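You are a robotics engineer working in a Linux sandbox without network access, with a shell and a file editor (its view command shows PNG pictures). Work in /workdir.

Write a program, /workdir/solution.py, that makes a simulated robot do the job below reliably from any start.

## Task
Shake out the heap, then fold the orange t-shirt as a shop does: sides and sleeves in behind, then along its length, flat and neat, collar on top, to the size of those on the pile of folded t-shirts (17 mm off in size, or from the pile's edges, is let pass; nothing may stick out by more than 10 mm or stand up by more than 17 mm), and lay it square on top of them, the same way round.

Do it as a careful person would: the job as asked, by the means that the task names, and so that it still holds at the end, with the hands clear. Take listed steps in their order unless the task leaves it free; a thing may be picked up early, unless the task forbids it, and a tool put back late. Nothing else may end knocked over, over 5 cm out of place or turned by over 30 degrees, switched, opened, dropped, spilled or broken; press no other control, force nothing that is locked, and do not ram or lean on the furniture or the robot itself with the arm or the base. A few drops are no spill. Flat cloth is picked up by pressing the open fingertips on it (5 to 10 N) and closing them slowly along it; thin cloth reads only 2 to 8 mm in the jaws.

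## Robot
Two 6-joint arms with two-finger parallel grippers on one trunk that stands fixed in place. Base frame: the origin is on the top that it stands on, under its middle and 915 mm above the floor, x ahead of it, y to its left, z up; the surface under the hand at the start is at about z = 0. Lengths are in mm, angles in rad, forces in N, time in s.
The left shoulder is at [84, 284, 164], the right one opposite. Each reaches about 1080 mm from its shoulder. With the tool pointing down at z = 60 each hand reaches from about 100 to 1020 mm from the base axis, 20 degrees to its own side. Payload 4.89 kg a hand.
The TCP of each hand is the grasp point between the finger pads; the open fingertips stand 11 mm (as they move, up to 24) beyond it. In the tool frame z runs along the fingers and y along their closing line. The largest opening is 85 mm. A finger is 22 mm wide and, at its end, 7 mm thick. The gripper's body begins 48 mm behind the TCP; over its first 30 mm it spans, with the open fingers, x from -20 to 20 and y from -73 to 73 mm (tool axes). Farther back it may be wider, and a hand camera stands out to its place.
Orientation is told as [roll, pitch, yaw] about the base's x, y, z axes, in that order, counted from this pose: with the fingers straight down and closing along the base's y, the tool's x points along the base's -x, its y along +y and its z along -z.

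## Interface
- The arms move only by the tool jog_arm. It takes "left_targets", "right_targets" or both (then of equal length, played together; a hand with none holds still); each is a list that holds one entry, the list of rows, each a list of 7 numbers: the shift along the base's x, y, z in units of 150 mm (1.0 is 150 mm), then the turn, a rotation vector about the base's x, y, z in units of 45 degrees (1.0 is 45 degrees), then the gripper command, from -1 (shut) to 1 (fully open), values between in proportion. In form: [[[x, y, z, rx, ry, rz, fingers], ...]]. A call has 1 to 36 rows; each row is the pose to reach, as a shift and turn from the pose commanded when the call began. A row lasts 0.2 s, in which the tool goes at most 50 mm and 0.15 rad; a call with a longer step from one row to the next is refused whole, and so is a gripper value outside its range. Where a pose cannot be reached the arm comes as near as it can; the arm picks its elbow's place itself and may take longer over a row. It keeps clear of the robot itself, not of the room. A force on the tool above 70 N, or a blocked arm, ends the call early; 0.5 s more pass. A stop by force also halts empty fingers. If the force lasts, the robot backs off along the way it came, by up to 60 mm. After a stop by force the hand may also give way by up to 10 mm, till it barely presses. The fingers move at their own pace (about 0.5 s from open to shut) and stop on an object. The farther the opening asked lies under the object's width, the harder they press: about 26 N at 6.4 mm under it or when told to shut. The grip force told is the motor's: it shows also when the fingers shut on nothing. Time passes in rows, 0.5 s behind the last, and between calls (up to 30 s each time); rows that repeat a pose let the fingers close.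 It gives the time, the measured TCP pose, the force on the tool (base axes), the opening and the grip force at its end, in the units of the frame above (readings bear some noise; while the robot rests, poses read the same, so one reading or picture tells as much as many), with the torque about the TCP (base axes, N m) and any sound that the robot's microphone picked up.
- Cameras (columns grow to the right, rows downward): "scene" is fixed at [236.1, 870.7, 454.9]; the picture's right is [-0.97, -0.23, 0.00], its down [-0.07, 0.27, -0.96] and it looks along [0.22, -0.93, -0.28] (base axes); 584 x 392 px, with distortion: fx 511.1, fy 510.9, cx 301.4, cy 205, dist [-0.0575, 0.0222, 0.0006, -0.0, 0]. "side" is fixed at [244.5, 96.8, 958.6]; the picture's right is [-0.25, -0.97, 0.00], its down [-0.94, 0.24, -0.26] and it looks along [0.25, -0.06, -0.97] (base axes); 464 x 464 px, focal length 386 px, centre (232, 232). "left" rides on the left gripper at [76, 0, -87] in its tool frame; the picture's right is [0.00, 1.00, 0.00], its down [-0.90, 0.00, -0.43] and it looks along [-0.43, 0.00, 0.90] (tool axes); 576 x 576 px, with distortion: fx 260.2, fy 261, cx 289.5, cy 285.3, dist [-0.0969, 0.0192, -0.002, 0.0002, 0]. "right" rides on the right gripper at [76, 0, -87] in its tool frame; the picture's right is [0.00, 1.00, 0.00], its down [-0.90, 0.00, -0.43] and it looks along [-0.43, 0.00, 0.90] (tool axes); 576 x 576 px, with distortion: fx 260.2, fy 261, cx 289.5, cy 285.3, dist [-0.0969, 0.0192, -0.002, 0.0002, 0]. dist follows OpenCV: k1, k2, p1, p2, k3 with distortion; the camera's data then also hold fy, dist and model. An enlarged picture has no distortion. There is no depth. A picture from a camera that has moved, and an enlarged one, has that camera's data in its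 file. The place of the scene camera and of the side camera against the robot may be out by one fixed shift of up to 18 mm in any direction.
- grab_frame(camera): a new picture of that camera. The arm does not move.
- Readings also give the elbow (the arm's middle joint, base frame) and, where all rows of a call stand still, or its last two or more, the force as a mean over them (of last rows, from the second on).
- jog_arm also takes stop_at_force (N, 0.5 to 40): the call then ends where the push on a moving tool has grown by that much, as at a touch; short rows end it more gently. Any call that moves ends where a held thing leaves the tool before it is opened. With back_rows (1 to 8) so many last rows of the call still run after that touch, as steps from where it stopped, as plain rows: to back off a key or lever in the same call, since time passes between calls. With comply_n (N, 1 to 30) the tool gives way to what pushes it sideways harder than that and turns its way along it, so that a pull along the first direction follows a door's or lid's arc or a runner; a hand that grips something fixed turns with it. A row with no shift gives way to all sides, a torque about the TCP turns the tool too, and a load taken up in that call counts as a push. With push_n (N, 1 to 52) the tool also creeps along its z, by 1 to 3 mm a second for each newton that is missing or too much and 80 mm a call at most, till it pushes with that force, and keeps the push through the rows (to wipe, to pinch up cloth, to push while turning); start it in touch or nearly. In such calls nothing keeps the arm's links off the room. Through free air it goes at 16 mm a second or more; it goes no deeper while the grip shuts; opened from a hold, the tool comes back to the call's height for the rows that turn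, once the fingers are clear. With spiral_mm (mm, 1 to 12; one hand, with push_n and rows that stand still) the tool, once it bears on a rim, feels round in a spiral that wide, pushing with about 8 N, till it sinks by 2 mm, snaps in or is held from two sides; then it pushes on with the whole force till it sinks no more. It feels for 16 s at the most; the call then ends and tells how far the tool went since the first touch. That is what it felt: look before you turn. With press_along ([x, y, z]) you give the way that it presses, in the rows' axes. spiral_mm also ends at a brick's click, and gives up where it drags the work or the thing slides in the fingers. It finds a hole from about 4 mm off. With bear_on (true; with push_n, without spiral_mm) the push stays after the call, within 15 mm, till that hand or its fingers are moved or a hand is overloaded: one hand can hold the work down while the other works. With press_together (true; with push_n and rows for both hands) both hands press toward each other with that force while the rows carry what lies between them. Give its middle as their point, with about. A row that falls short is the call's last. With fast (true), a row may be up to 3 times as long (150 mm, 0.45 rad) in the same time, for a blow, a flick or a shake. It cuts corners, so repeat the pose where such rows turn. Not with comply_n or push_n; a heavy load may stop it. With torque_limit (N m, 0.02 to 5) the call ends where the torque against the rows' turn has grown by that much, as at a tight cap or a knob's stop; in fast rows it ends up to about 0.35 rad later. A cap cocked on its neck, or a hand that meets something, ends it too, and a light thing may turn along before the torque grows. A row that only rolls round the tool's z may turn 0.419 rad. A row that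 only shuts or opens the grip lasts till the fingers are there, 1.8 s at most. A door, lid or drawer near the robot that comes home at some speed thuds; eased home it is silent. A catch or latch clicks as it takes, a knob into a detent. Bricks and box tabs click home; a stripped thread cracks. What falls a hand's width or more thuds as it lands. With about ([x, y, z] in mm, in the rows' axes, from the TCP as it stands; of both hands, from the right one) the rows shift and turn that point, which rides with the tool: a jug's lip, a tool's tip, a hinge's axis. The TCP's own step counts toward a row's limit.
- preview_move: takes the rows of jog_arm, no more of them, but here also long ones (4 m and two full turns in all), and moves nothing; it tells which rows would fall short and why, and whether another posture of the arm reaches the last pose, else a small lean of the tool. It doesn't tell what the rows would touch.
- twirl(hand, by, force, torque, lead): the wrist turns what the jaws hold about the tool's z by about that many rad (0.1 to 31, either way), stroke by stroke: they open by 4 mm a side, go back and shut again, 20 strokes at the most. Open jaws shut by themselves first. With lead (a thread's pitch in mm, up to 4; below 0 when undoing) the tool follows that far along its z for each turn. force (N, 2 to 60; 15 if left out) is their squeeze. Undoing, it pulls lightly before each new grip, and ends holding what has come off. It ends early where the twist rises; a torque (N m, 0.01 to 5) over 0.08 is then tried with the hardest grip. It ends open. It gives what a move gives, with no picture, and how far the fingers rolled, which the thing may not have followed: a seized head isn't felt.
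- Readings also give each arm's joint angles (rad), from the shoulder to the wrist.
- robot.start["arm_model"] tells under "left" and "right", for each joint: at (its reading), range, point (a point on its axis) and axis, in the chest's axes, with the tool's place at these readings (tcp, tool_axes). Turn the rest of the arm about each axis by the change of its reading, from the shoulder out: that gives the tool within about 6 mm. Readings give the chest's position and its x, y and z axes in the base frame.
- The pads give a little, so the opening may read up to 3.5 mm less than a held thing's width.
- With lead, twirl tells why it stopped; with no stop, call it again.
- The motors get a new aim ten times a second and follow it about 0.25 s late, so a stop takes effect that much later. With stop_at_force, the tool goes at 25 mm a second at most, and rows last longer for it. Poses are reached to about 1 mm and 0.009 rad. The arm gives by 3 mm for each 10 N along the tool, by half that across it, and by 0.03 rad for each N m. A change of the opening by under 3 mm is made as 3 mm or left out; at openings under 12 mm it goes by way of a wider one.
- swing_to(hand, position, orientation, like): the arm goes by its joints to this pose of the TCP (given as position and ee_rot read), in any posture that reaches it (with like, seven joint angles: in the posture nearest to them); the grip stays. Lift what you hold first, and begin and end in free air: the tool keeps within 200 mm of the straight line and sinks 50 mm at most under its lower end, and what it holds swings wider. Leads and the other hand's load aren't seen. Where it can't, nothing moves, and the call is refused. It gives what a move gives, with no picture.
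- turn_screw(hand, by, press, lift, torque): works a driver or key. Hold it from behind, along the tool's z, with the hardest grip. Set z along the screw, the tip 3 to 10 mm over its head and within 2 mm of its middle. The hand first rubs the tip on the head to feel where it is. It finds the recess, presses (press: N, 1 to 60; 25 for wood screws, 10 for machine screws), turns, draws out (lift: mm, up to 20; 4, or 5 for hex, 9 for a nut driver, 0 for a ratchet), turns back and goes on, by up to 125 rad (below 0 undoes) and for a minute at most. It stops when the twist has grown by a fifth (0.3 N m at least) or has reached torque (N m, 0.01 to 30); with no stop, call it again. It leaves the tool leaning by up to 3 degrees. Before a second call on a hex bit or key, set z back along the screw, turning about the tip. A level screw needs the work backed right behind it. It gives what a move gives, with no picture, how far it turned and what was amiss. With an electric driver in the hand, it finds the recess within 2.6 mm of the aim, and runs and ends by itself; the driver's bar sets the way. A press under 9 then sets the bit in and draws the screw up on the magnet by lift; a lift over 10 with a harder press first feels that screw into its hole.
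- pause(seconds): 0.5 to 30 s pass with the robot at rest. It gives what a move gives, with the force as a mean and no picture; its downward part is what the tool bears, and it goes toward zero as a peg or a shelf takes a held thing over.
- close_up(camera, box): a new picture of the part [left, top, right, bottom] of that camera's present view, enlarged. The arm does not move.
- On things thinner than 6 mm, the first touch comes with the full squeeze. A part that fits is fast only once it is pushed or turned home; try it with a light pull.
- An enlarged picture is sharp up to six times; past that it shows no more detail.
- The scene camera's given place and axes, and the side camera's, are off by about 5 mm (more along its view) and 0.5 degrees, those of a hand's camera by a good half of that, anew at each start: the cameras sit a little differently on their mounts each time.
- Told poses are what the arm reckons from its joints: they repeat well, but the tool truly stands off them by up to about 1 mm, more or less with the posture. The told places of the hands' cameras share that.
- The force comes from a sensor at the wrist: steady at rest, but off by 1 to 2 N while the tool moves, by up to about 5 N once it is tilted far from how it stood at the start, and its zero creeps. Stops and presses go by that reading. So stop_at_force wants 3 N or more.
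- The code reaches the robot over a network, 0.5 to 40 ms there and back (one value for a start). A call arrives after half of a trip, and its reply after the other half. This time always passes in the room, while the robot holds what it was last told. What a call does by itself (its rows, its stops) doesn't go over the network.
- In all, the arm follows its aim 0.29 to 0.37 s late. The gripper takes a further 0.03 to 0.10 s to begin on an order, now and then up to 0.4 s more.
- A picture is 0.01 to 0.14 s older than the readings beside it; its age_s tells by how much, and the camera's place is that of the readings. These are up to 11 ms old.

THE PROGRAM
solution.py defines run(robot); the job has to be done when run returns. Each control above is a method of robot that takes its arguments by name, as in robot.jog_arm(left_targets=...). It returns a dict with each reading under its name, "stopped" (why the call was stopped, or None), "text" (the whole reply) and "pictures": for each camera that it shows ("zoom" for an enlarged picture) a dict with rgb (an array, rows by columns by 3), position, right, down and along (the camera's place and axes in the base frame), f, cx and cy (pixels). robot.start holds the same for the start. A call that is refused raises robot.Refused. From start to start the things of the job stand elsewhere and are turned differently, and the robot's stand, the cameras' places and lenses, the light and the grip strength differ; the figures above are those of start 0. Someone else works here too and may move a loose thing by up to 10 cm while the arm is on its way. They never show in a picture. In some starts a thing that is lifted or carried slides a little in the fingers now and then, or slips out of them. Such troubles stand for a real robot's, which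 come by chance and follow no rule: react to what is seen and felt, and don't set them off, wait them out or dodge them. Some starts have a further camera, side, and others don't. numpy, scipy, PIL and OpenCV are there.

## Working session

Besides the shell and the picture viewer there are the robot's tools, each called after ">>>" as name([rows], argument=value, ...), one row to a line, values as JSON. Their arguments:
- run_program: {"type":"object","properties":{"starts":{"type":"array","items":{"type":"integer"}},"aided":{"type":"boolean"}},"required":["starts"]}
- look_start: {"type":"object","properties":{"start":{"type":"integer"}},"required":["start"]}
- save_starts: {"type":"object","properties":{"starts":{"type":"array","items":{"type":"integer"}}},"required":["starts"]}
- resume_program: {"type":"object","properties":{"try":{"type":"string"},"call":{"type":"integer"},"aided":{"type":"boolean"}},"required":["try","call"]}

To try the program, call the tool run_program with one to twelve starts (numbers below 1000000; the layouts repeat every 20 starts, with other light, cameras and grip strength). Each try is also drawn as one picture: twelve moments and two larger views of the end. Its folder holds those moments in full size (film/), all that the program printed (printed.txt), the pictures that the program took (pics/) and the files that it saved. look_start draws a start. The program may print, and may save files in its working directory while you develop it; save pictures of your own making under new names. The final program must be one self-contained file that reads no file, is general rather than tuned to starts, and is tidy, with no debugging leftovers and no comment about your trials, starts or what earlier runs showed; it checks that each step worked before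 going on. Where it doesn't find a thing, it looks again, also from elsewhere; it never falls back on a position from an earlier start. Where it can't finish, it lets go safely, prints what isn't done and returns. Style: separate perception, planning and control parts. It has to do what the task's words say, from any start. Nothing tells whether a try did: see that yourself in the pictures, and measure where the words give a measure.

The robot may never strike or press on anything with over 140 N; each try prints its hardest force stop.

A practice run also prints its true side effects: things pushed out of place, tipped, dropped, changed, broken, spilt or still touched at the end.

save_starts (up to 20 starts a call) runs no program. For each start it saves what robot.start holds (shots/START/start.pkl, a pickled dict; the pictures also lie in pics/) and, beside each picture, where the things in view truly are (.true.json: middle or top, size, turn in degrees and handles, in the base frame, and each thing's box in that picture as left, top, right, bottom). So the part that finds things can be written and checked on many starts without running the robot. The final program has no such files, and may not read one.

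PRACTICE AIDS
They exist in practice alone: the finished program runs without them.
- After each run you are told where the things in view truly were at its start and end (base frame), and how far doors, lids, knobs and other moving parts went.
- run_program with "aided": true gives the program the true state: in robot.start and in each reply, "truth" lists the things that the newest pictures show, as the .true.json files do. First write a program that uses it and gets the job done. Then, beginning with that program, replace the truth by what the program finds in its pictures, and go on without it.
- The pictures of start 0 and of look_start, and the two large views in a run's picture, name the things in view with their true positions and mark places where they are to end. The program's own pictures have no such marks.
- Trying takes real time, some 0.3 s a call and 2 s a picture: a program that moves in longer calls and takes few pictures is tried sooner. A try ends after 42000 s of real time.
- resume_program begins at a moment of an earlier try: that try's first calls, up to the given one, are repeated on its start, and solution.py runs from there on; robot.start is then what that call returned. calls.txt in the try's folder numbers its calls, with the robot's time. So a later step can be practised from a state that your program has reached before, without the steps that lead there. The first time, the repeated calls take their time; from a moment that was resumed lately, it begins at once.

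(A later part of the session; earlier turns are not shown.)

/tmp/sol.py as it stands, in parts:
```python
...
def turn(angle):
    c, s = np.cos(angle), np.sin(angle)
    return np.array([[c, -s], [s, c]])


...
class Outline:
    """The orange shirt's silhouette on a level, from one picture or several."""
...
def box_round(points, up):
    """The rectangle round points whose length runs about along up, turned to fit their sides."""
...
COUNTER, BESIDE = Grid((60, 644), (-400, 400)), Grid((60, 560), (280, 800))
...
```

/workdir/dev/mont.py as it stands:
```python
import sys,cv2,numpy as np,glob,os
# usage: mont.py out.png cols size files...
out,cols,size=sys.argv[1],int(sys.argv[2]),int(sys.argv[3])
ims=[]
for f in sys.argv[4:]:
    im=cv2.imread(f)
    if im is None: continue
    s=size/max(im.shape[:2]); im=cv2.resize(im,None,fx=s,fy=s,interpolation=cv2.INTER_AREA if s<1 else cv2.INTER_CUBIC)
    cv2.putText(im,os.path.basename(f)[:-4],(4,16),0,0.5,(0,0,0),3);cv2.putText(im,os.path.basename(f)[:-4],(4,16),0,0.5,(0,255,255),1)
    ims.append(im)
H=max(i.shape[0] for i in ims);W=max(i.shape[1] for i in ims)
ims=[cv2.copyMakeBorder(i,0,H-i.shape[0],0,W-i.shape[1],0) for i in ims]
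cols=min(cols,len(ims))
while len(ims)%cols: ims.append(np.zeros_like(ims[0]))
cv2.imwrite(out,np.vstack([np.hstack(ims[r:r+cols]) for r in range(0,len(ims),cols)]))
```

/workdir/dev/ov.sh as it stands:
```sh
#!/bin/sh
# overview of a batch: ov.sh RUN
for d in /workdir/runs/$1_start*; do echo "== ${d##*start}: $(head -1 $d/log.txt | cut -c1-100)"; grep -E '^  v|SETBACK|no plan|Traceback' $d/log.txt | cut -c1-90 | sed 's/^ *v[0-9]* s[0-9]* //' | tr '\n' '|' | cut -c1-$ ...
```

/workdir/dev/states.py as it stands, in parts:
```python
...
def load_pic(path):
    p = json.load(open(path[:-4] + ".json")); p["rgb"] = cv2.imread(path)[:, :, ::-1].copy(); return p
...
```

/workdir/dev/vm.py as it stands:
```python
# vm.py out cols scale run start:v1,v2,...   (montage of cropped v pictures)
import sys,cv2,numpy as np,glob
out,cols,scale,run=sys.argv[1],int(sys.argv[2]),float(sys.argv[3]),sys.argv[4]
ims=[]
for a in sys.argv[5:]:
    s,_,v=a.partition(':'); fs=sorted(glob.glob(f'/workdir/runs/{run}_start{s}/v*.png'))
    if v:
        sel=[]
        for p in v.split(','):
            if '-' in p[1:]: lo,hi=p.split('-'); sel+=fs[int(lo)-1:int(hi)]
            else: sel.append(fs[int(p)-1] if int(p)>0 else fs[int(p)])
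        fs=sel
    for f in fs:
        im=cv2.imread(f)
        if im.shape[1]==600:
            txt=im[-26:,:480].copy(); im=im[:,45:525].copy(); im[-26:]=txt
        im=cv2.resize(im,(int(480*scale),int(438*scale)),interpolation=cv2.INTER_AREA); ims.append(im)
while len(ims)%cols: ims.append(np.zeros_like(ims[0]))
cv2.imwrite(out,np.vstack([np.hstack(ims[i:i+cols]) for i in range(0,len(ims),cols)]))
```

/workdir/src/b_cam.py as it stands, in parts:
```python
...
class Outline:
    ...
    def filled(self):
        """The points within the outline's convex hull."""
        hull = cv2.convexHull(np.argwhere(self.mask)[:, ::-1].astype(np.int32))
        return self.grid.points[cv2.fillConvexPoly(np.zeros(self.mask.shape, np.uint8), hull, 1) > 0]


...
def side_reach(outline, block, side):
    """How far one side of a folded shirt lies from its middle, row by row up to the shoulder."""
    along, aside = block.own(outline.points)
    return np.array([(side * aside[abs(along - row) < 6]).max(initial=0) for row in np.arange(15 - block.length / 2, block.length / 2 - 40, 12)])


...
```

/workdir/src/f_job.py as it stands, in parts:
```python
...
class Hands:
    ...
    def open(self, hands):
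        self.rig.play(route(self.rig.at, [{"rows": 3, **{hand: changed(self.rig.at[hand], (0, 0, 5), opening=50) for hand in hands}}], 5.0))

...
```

```bash
cd /workdir && sh dev/ov.sh 017 1600; grep -E '^pile|piles|leans|lifts|pat ' runs/017_start2*/log.txt | cut -c10-220; grep '!!' runs/017_start28/log.txt | tail -5 | cut -c1-250
```

```text
== 21: pats 0 redo 0
v1  Dangle|v2  h320 -2 [-1  0]|v3 m726 b195 f0 h380 -56 [0 1]|v4 m936 b33 f1 h416 -81 [1 0]|v5 m846 b37 f0 h416 -5 [1 0]|v6 m744 b35 f0 h416 1 [1 0]|v7 m990 b16 f0 side 1 88 Fold|v8  side -1 95 Fold|v9 strip 180 x 441 r5 Fold|v10 packet 197 x 214 r7 d17|SETBACK the length is off by 15 mm|v11  Dangle|v12  Dangle|v13  h320 5 [-1  0]|v14 m582 b169 f0 h380 -36 [0 1]|SETBACK-retry grip|SETBACK-retry grip|v15 m828 b30 f1 h416 -81 [1 0]|v16 m1194 b12 f0 side 1 88 Fold|v17  side -1 92 Fold|v18 strip 185 x 442 r9 Fold|v19 packet 191 x 219 r1 d14|SETBACK-near 3|v20 packet 196 x 218 r2 d10|v21 laid 192 x 215 r74 d13 o[-4,-14,4,12] 2|SETBACK a side sticks out by 74 mm|SETBACK the shirt is not in view|v22  Dangle|SETBACK-retry grip|SETBACK-retry grip|SETBACK-retry grip|SETBACK the fingers do not get hold of the cloth|SETBACK the shirt is not in view|v23  Dangle|v24 m264 b150 f1 Dangle|v25  h320 17 [-1  0]|v26 m534 b175 f0 h380 33 [0 1]|v27 m714 b34 f1 h416 -79 [1 0]|v28 m1158 b15 f0 h416 7 [1 0]|v29 m1230 b11 f0 side 1 88 Fold|v30  side -1 90 Fold|v31 strip 183 x 443 r7 Fold|v32 packet 190 x 224 r6 d12|SETBACK-near 9|v33 packet 190 x 222 r2 d12|v34 laid 186 x 225 r3 d30 o[5,-8,-1,9] 3|

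== 28: pats 3 redo 0
v1  Dangle|v2  h320 -2 [-1  0]|v3 m648 b195 f0 h394 124 [0 1]|v4 m570 b65 f0 h416 101 [1 0]|v5 m924 b41 f0 h380 82 [0 1]|SETBACK-retry grip|v6 m1314 b42 f1 h416 -85 [1 0]|v7 m570 b54 f0 h416 1 [1 0]|v8 m558 b37 f0 h416 -0 [1 0]|v9 m882 b18 f0 side 1 86 Fold|v10  side -1 91 Fold|SETBACK a side sticks out by 13 mm|    no plan|v11 m432 b148 f0 Dangle|v12  h320 2 [-1  0]|    no plan|v13 m402 b166 f1 Dangle|v14  h320 -0 [-1  0]|v15 m348 b153 f1 Dangle|v16  h320 9 [-1  0]|v17 m642 b160 f1 h394 25 [0 1]|v18 m678 b49 f1 h416 -81 [1 0]|v19 m648 b39 f0 h416 5 [1 0]|v20 m750 b35 f0 h416 1 [1 0]|v21 m798 b34 f0 h416 -1 [1 0]|v22 m792 b40 f0 h416 0 [1 0]|v23 m798 b39 f0 h416 0 [1 0]|v24 m828 b40 f0 Dangle|v25  h320 12 [-1  0]|v26 m816 b167 f0 h389 42 [0 1]|v27 m990 b16 f1 h416 -85 [1 0]|v28 m966 b27 f0 side 1 86 Fold|v29  side -1 80 Fold|v30 strip 188 x 441 r8 Fold|v31 packet 210 x 224 r2 d34|SETBACK the width is off by 30 mm|v32  Dangle|v33  Dangle|v34  h320 4 [-1  0]|v35 m906 b125 f0 h416 -1 [1 0]|v36 m1242 b4 f0 side 1 86 Fold|v37  side -1 85 Fold|v38 strip 174 x 441 r6 Fold|v39 packet 179 x 222 r4 d13|SETBACK stopped in row 18 (right hand): the arm was blocked (forearm on the other arm); th|SETBACK the arms have no way to a place|

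start21/log.txt:pile [306. 579.] 24.4 185 229 36.0 [([302.0, 539.0, 10.0], 3.0, 0), ([306.0, 584.0, 31.0], 23.0, 0)]
start21/log.txt:    lifts {'left': 0.0, 'right': np.float64(0.16969783708207942)}
start21/log.txt:    lifts {'left': np.float64(1.5780104112475613), 'right': 0.0}
start21/log.txt:    lifts {'right': np.float64(5.566494828401556)}
start21/log.txt:    lifts {'right': np.float64(0.5664948284015523)}
start21/log.txt:    lifts {'left': 0.0, 'right': np.float64(1.569697837082078)}
start21/log.txt:    lifts {'right': np.float64(2.000811857931801)}
start21/log.txt:    lifts {'right': np.float64(2.6045874136906626)}
start21/log.txt:    lifts {'left': 0.0, 'right': np.float64(0.2696978370820773)}
start21/log.txt:pile [306. 577.] 24.6 185 229 36.0 [([302.0, 537.0, 10.0], 3.0, 0), ([307.0, 583.0, 31.0], 24.0, 0)]
start21/log.txt:    leans [[-26, -12, -1, 31], [-36, -17, -28, 19], [-21, -10, -7, 28], [0, 0, 11, 30]] hang 176 open [43, 44] (0.14, 0.22)
start21/log.txt:    leans [[-26, -12, -1, 31], [-36, -17, -28, 19], [-21, -10, -4, 23], [0, 0, 11, 30]] hang 176 open [44, 46] (0.14, 0.22)
start21/log.txt:    piles [([305.0, 541.0, 10.0], 5.0, 0), ([308.0, 585.0, 31.0], 24.0, 0)]
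start21/log.txt:    lifts {'left': np.float64(77.79458905376177)}
start21/log.txt:    lifts {'left': np.float64(83.29188988526087)}
start21/log.txt:    lifts {'left': np.float64(80.45537752740938)}
start21/log.txt:    lifts {'left': np.float64(46.89458905376177)}
start21/log.txt:    lifts {'left': np.float64(2.0696978370820744), 'right': 0.0}
start21/log.txt:    lifts {'left': 0.0, 'right': np.float64(0.16969783708207586)}
start21/log.txt:pile [302. 579.] 24.5 185 229 36.0 [([299.0, 539.0, 10.0], 4.0, 0), ([302.0, 584.0, 31.0], 24.0, 0)]
start21/log.txt:    leans [[-26, -12, -1, 31], [-37, -17, -28, 19], [-21, -9, -4, 23], [0, 0, 11, 30]] hang 179 open [45, 45] (0.14, 0.22)
start21/log.txt:    leans [[-26, -12, -9, 34], [-37, -17, -28, 19], [-21, -9, -4, 23], [0, 0, 11, 30]] hang 175 open [48, 53] (0.14, 0.22)
start21/log.txt:    piles [([299.0, 541.0, 10.0], 5.0, 0), ([302.0, 586.0, 31.0], 24.0, 0)]
start28/log.txt:pile [359. 620.] -5.1 180 233 28.0 [([266.0, 514.0, 10.0], -5.0, 0), ([360.0, 621.0, 26.0], -4.0, 7)]
start28/log.txt:    lifts {'left': np.float64(0.16969783708207586), 'right': 0.0}
start28/log.txt:    lifts {'left': np.float64(1.0008118579317973)}
start28/log.txt:    lifts {'left': 0.0, 'right': np.float64(0.16969783708207586)}
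start28/log.txt:    lifts {'left': np.float64(2.469697837082073), 'right': 0.0}
start28/log.txt:    lifts {'left': np.float64(0.16969783708207942), 'right': 0.0}
start28/log.txt:    lifts {'left': 0.0, 'right': np.float64(0.37801041124756196)}
start28/log.txt:    lifts {'left': np.float64(4.566494828401552)}
start28/log.txt:    lifts {'left': np.float64(3.0664948284015523)}
start28/log.txt:    lifts {'left': np.float64(0.16969783708207586), 'right': 0.0}
start28/log.txt:    lifts {'left': 0.0, 'right': np.float64(0.3780104112475655)}
start28/log.txt:pile [360. 619.] -5.3 179 232 32.0 [([266.0, 514.0, 10.0], -5.0, 0), ([361.0, 621.0, 26.0], -4.0, 7)]
start28/log.txt:    leans [[-29, 3, -8, 41], [-40, 4, -25, 37], [-23, 2, -8, 35], [-6, 1, 21, 38]] hang 179 open [44, 43] (0.14, 0.22)
    !! 380 jog_arm 629.2 stopped in row 4 (left hand): the force on the tool changed by as much as was asked; the commanded pose now lies on the row's line, as far along as th
    !! 403 jog_arm 667.7 stopped in row 4 (left hand): the force on the tool changed by as much as was asked; the commanded pose now lies on the row's line, as far along as th
    !! 425 jog_arm 696.4 stopped in row 4 (right hand): the force on the tool changed by as much as was asked; the commanded pose now lies on the row's line, as far along as t
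    !! 456 jog_arm 743.5 stopped in row 18 (right hand): the arm was blocked (forearm on the other arm); the commanded pose is now the measured one
    !! 459 jog_arm 747.0 stopped in row 3 (left hand): the arm was blocked (upper arm on the other arm); the commanded pose is now the measured one
```

View /workdir/runs/017_start28/film.png

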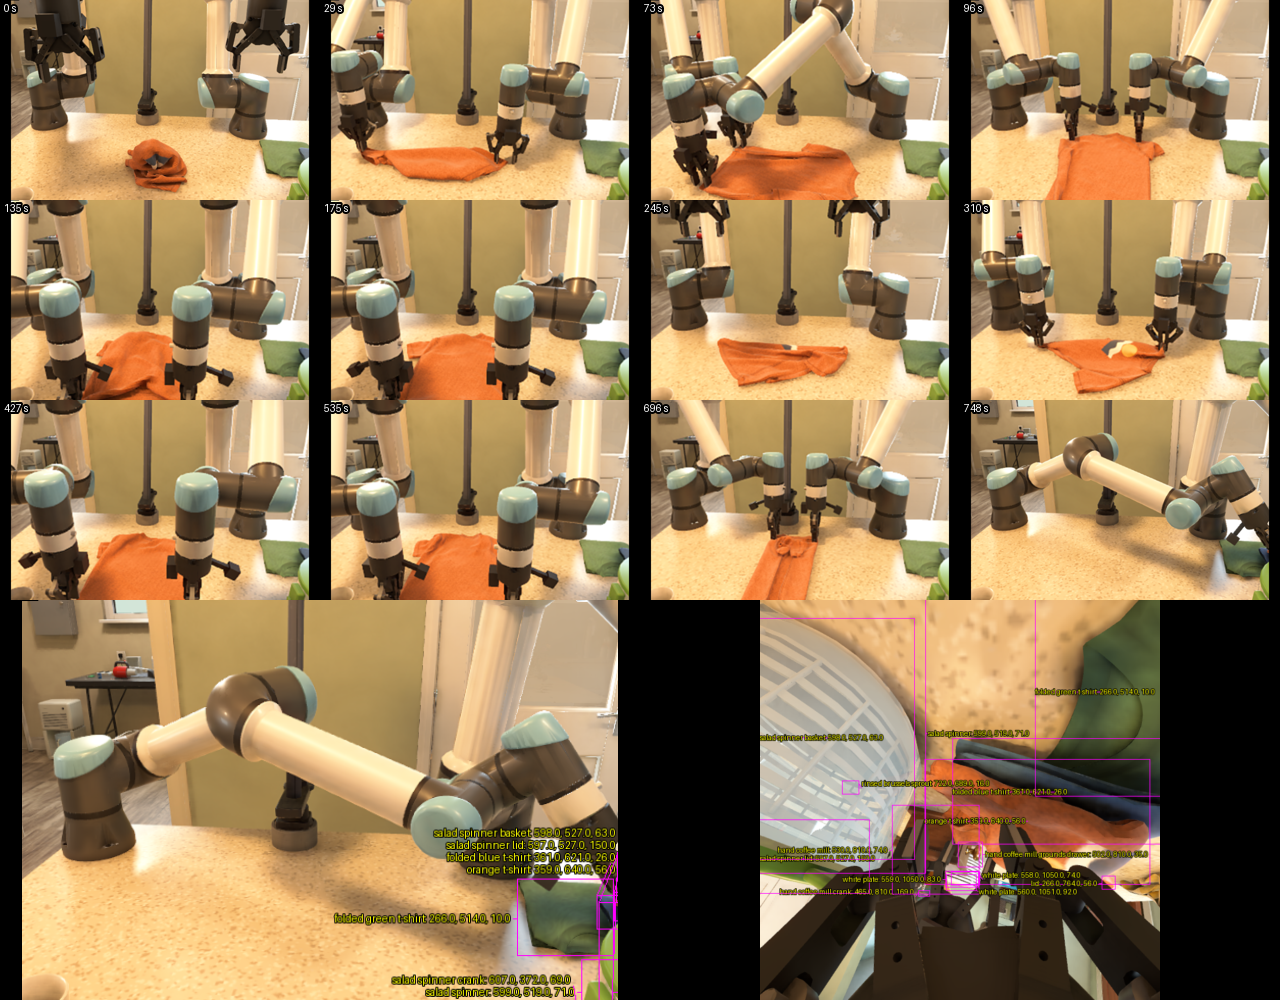

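>>> look_start(start=8)

```text
clock: 0.0
left_position: [599.3, 379.7, 318.7]
left_ee_rot: [-0.002, 0.0, 0.002]
left_ft_force: [0.0, 0.0, 0.0]
left_torque: [0.0, 0.0, 0.0]
left_width: 85.1
left_grasp_force: 0.2
left_joint angles: [-0.176, 0.077, 0.0, 1.562, 1.639, 1.569, -0.175]
left_elbow: [93.9, 418.9, 588.0]
right_position: [466.4, -89.6, 348.0]
right_ee_rot: [-0.002, -0.002, 0.0]
right_ft_force: [0.0, 0.0, 0.0]
right_torque: [0.0, 0.0, 0.0]
right_width: 85.1
right_grasp_force: 0.1
right_joint angles: [0.426, 0.035, 0.0, 1.532, 1.567, 1.574, 0.426]
right_elbow: [70.0, -408.0, 589.0]
chest position: [-0.1, 0.0, 163.8]
chest axes: [[1.0, -0.0002, 0.0], [0.0002, 1.0, 0.0], [0.0, 0.0, 1.0]]
pictures: runs/018_start8/pics/000_scene.png, runs/018_start8/pics/000_right.png, runs/018_start8/pics/000_left.png, runs/018_start8/pics/000_side.png
```

```bash
cd /workdir && python3 dev/vm.py /tmp/a.png 6 0.5 017 28:4-10,18-24,28-31 && python3 dev/vm.py /tmp/b.png 6 0.5 017 21:4-10,19-22,34 && python3 -c "
import cv2,numpy as np
cv2.imwrite('/tmp/m.png',np.vstack([cv2.imread('/tmp/a.png'),cv2.imread('/tmp/b.png')]))"
```

```text
(no output)
```

View /tmp/m.png

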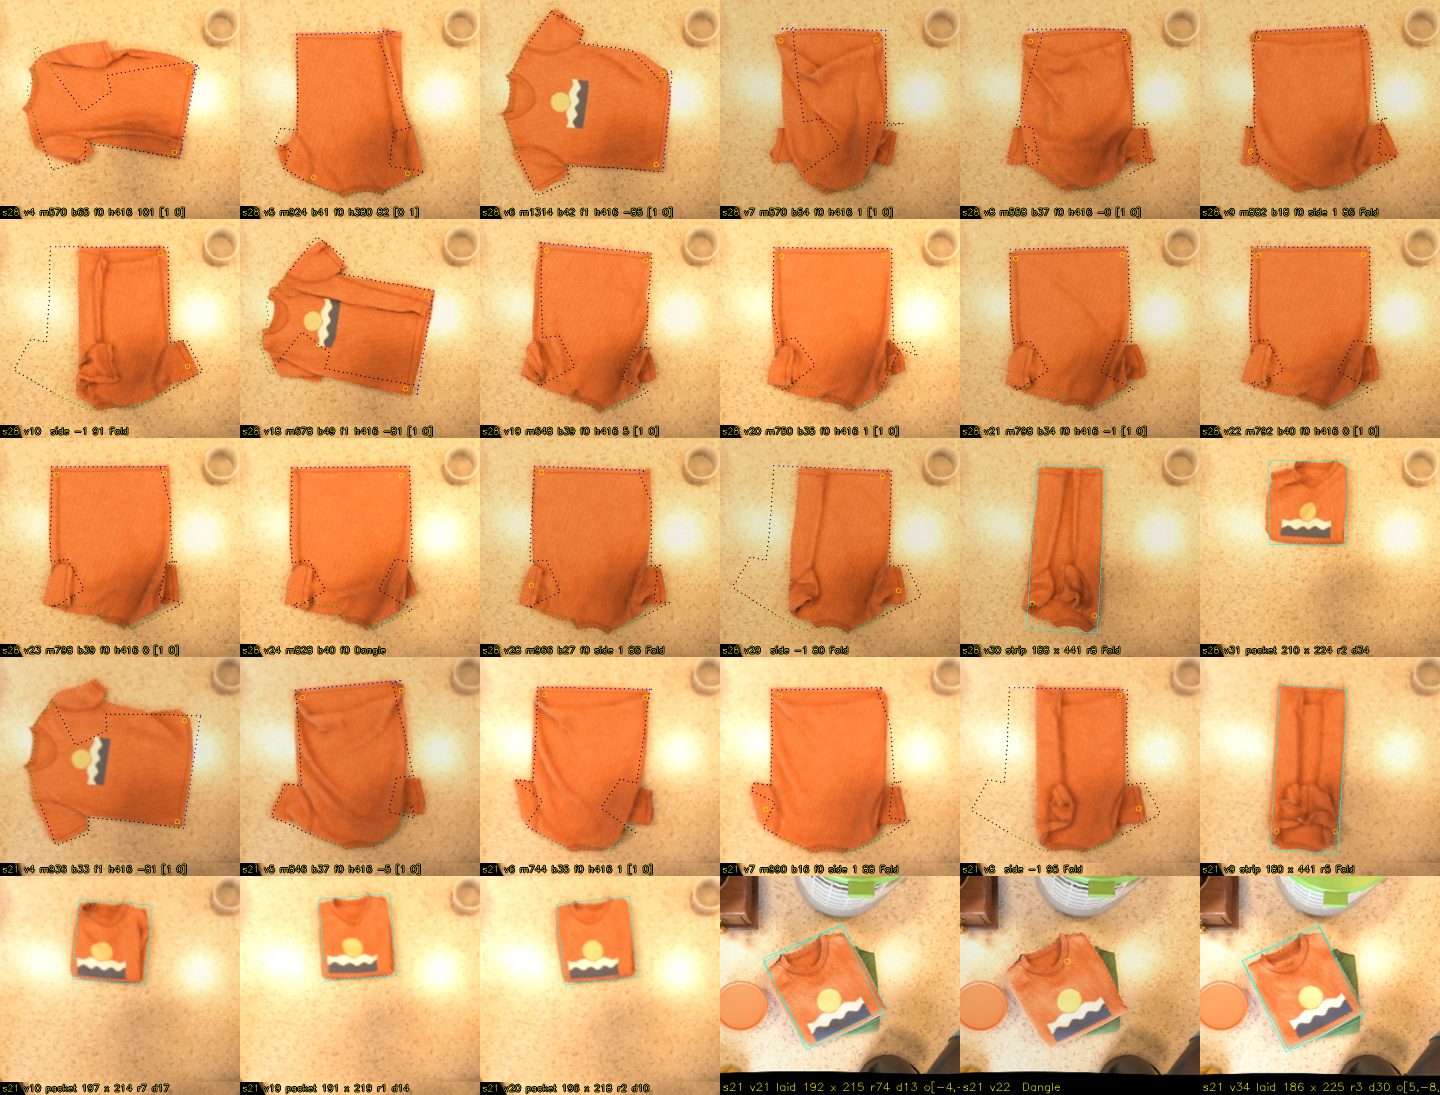

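```bash
cd /workdir && python3 dev/mont.py /tmp/m.png 4 400 runs/018_start8/pics/000_{left,side}.png runs/017_start28/pics/00{2,4}_left.png; ls runs/017_start28/pics | head -14 | tr '\n' ' '
```

```text
000_left.json 000_left.png 000_right.json 000_right.png 000_scene.json 000_scene.png 000_side.json 000_side.png 002_left.json 002_left.png 004_left.json 004_left.png 011_left.json 011_left.png 
```

View /tmp/m.png

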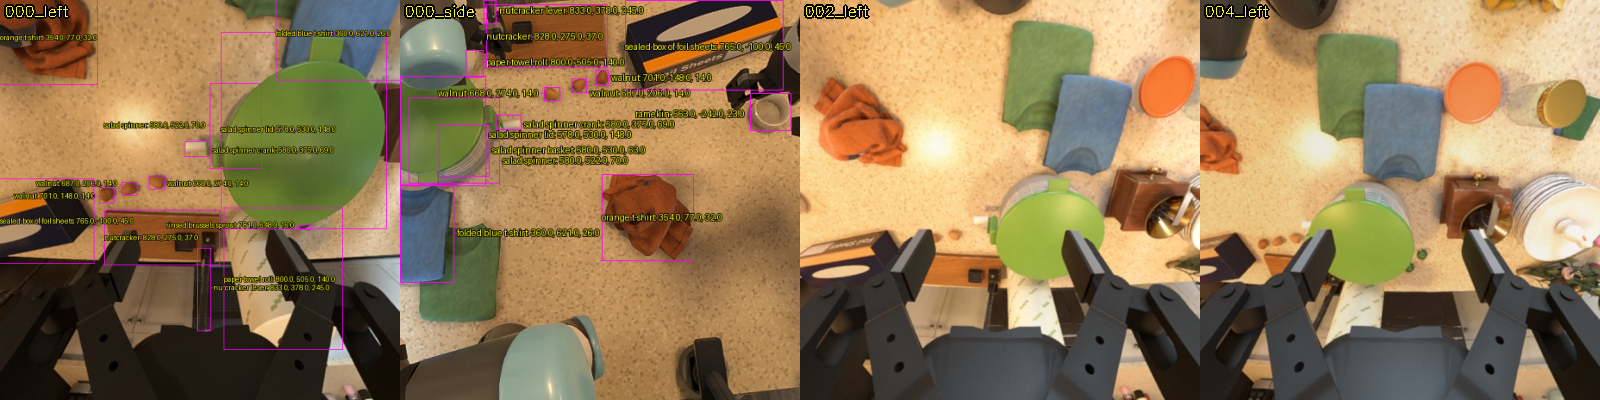

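```bash
cd /workdir && ls runs/017_start21/*.png runs/017_start21/*.pkl | grep -v '/v' | xargs -n1 basename | tr '\n' ' '; grep -A1 -E 'near|clear' runs/017_start21/log.txt | cut -c1-150; grep -E 'pinched|hold' runs/017_start21/log.txt | tail -9 | cut -c1-130; python3 dev/mont.py /tmp/m.png 5 290 runs/017_start21/near*.png runs/017_start28/near*.png runs/017_start21/v21.png runs/017_start21/v34.png
```

```text
film.png laid13.pkl laid7.pkl laid_side13.png laid_side7.png near03.png near05.png near06.png near09.png near11.png near12.png packet1.pkl packet10.pkl packet2.pkl packet4.pkl packet8.pkl SETBACK-near 3
    truth [[552, 53, 10], [547, -1, 12], [463, -32, 59], [448, 106, 55]] neck [442.0, 23.0, 182.0] open 0.28 top 194.0 hull [[573, -43, 8], [554, 128,
--
    clear 5
    truth [[425, 43, 160], [425, -19, 155], [425, -17, 105], [410, 91, 94]] neck [438.0, 25.0, 183.0] open 0.13 top 200.0 hull [[430, -69, 176], [411,
    clear 6
    truth [[425, 43, 160], [425, -19, 155], [425, -17, 105], [410, 91, 94]] neck [438.0, 25.0, 183.0] open 0.13 top 200.0 hull [[430, -69, 176], [411,
--
SETBACK-near 9
    truth [[547, 63, 9], [542, 9, 7], [445, -40, 59], [436, 128, 79]] neck [447.0, 50.0, 175.0] open 0.26 top 203.0 hull [[559, 129, 8], [357, 136, 16
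--
    clear 11
    truth [[420, 63, 158], [432, 4, 151], [415, -20, 124], [421, 86, 124]] neck [441.0, 52.0, 175.0] open 0.12 top 206.0 hull [[420, 139, 165], [357, 
    clear 12
    truth [[419, 63, 158], [432, 4, 151], [415, -20, 124], [421, 86, 124]] neck [440.0, 52.0, 175.0] open 0.12 top 206.0 hull [[425, 132, 79], [357, 1
[hold] t=584.3 real=5612 L [544, 6, 34] F[0.3, 0.5, 1.2] w2.0 R [240, 91, 35] F[-0.5, -0.7, 1.9] w2.0
[pinched] t=594.4 real=5727 L [178, 130, 28] F[-1.7, 0.7, 5.2] w6.0 R [175, -29, 28] F[-1.7, 0.4, 3.3] w5.6
[hold] t=598.6 real=5819 L [550, 124, 46] F[0.7, 0.1, 1.0] w4.0 R [548, -37, 46] F[-0.8, 0.0, 0.6] w5.2
[pinched] t=626.5 real=5970 L [553, 120, 32] F[2.6, 0.4, 3.3] w6.0 R [556, -37, 31] F[0.6, 0.0, 3.0] w3.6
[hold] t=628.8 real=6008 L [422, 118, 192] F[0.5, 0.5, -0.4] w5.2 R [426, -39, 191] F[-0.3, -0.2, -0.5] w3.6
[pinched] t=660.3 real=6192 L [547, 124, 32] F[2.4, 0.7, 2.9] w5.6 R [546, -37, 32] F[0.4, 0.3, 3.5] w4.8
[hold] t=662.6 real=6236 L [419, 125, 188] F[0.7, 0.5, -0.5] w4.8 R [420, -37, 187] F[0.0, -0.1, 0.2] w4.4
[hold] t=668.8 real=6340 L [221, 633, 257] F[1.3, -0.2, 0.7] w4.8 R [278, 466, 258] F[-1.9, 0.6, 0.4] w4.4
[hold] t=672.8 real=6444 L [329, 683, 79] F[-0.4, 1.0, 4.5] w4.8 R [393, 523, 75] F[-2.6, 0.4, 4.7] w4.4
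```

View /tmp/m.png

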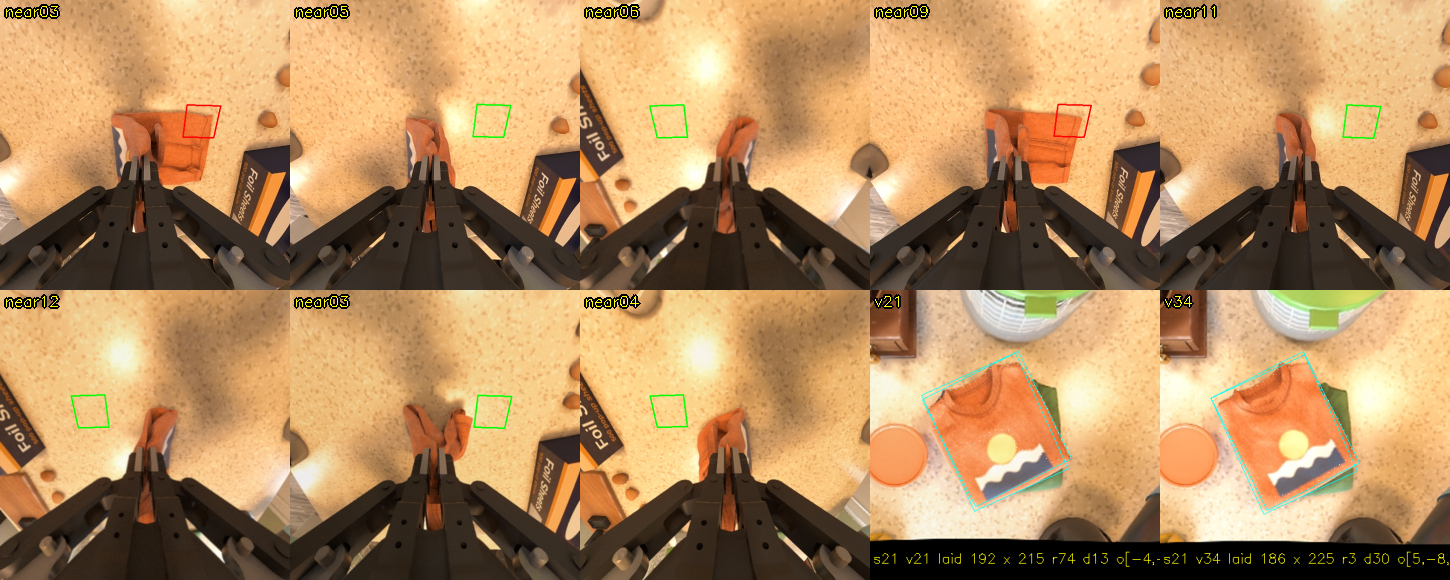

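```bash
cd /workdir && grep -h -A1 -E 'v[0-9]+ (strip|packet|laid)' runs/017_start2?/log.txt | grep -v '^--' | sed 's/open [0-9.]*//; s/^ *//' | cut -c1-190; cat src/*.py > /tmp/sol.py; cat > /tmp/t.py <<'E'
import sys,pickle,os
sys.argv=['x']; __name__='x'
exec(open('/workdir/dev/states.py').read())
fs=sorted(glob.glob('/workdir/runs/017_start21/pics/*_left.png')); P=[load_pic(f) for f in fs]
for i in range(len(P)-1):
    if abs(P[i]['position'][1]-420)<5 and abs(P[i+1]['position'][1]-620)<5:
        try: o=Outline(P[i:i+2],BESIDE,52.)
        except Setback: continue
        b=box_round(o.filled(),turn(0.42)[:,0]); print(fs[i][-12:],o.area,[side_reach(o,b,s).round().astype(int).tolist() for s in (1,-1)])
E
python3 /tmp/t.py
```

```text
v9 s21 v9 strip 180 x 441 r5 Fold
truth [[555, 62, 12], [535, -7, 6], [208, 58, 32], [252, 112, 14]] neck [128.0, 78.0, 4.0]  top 48.0 hull [[569, 124, 3], [131, 129, 2], [144, -8, 15], [560, -43, 13]]
v10 s21 v10 packet 197 x 214 r7 d17
truth [[550, 57, 11], [532, -11, 6], [422, 3, 20], [454, 109, 18]] neck [568.0, 56.0, 14.0]  top 44.0 hull [[567, 122, 14], [373, 144, 16], [358, -32, 12], [555, -47, 13]]
v18 s21 v18 strip 185 x 442 r9 Fold
truth [[553, 55, 14], [549, 5, 11], [229, 46, 18], [228, -11, 20]] neck [137.0, 7.0, 6.0]  top 38.0 hull [[578, -37, 2], [560, 128, 3], [149, 105, 13], [160, -76, 9]]
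v19 s21 v19 packet 191 x 219 r1 d14
truth [[553, 52, 11], [547, -4, 8], [462, -15, 8], [467, 91, 19]] neck [584.0, 39.0, 3.0]  top 42.0 hull [[578, -46, 23], [561, 130, 16], [369, 113, 16], [382, -64, 12]]
v20 s21 v20 packet 196 x 218 r2 d10
truth [[552, 53, 11], [546, -4, 8], [503, -5, 9], [482, 106, 18]] neck [572.0, 41.0, 4.0]  top 40.0 hull [[571, -50, 24], [554, 134, 20], [359, 110, 19], [377, -66, 19]]
v21 s21 v21 laid 192 x 215 r74 d13 o[-4,-14,4,12] 2
truth [[364, 628, 49], [383, 572, 48], [334, 551, 46], [281, 642, 61]] neck [399.0, 625.0, 43.0]  top 77.0 hull [[429, 547, 58], [337, 705, 49], [172, 611, 65], [262, 448, 57]]
v31 s21 v31 strip 183 x 443 r7 Fold
truth [[552, 64, 9], [555, 15, 13], [227, 91, 25], [237, 127, 14]] neck [136.0, 56.0, 4.0]  top 33.0 hull [[567, -40, 2], [567, 127, 14], [153, 141, 10], [146, -32, 3]]
v32 s21 v32 packet 190 x 224 r6 d12
truth [[548, 65, 9], [543, 9, 5], [470, -2, 9], [474, 131, 14]] neck [580.0, 48.0, 2.0]  top 40.0 hull [[575, -38, 30], [571, 137, 21], [376, 137, 22], [371, -38, 20]]
v33 s21 v33 packet 190 x 222 r2 d12
truth [[546, 62, 10], [541, 9, 6], [515, -19, 9], [512, 90, 15]] neck [573.0, 49.0, 2.0]  top 37.0 hull [[573, -43, 21], [564, 134, 17], [368, 135, 17], [368, -41, 18]]
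v34 s21 v34 laid 186 x 225 r3 d30 o[5,-8,-1,9] 3
truth [[360, 630, 51], [383, 582, 48], [349, 538, 51], [314, 631, 52]] neck [397.0, 631.0, 43.0]  top 76.0 hull [[426, 545, 72], [349, 702, 64], [169, 622, 59], [250, 457, 61]]
v30 s28 v30 strip 188 x 441 r8 Fold
truth [[558, 57, 17], [563, 15, 10], [225, 73, 14], [207, 128, 14]] neck [146.0, 51.0, 2.0]  top 62.0 hull [[564, 128, 9], [179, 148, 14], [126, 0, 2], [561, -39, 4]]
v31 s28 v31 packet 210 x 224 r2 d34
truth [[553, 55, 16], [560, 17, 11], [437, 31, 7], [516, 92, 28]] neck [579.0, 24.0, 15.0]  top 49.0 hull [[550, 142, 25], [375, 148, 13], [366, -41, 9], [558, -55, 22]]
v38 s28 v38 strip 174 x 441 r6 Fold
truth [[558, 53, 20], [557, 17, 18], [222, 10, 19], [205, 78, 19]] neck [141.0, 54.0, 2.0]  top 41.0 hull [[569, 119, 2], [153, 142, 6], [146, -32, 9], [562, -46, 2]]
v39 s28 v39 packet 179 x 222 r4 d13
truth [[557, 49, 15], [554, 18, 15], [459, -28, 12], [471, 62, 11]] neck [575.0, 33.0, 6.0]  top 39.0 hull [[567, -44, 18], [573, 121, 18], [371, 125, 14], [371, -40, 9]]
300_left.png 24056.0 [[0, 0, 0, 0, 0, 0, 0, 45, 93, 97, 96, 99, 99, 99], [91, 93, 93, 93, 94, 95, 95, 95, 96, 96, 96, 95, 93, 93]]
320_left.png 23656.0 [[0, 0, 0, 0, 0, 0, 0, 45, 93, 97, 99, 101, 100, 98], [91, 92, 93, 92, 95, 94, 94, 94, 96, 96, 95, 94, 93, 93]]
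501_left.png 35668.0 [[80, 91, 92, 90, 83, 86, 89, 92, 93, 93, 94, 94, 94, 89, 83], [91, 92, 93, 94, 94, 94, 94, 93, 92, 92, 92, 92, 91, 92, 65]]
```

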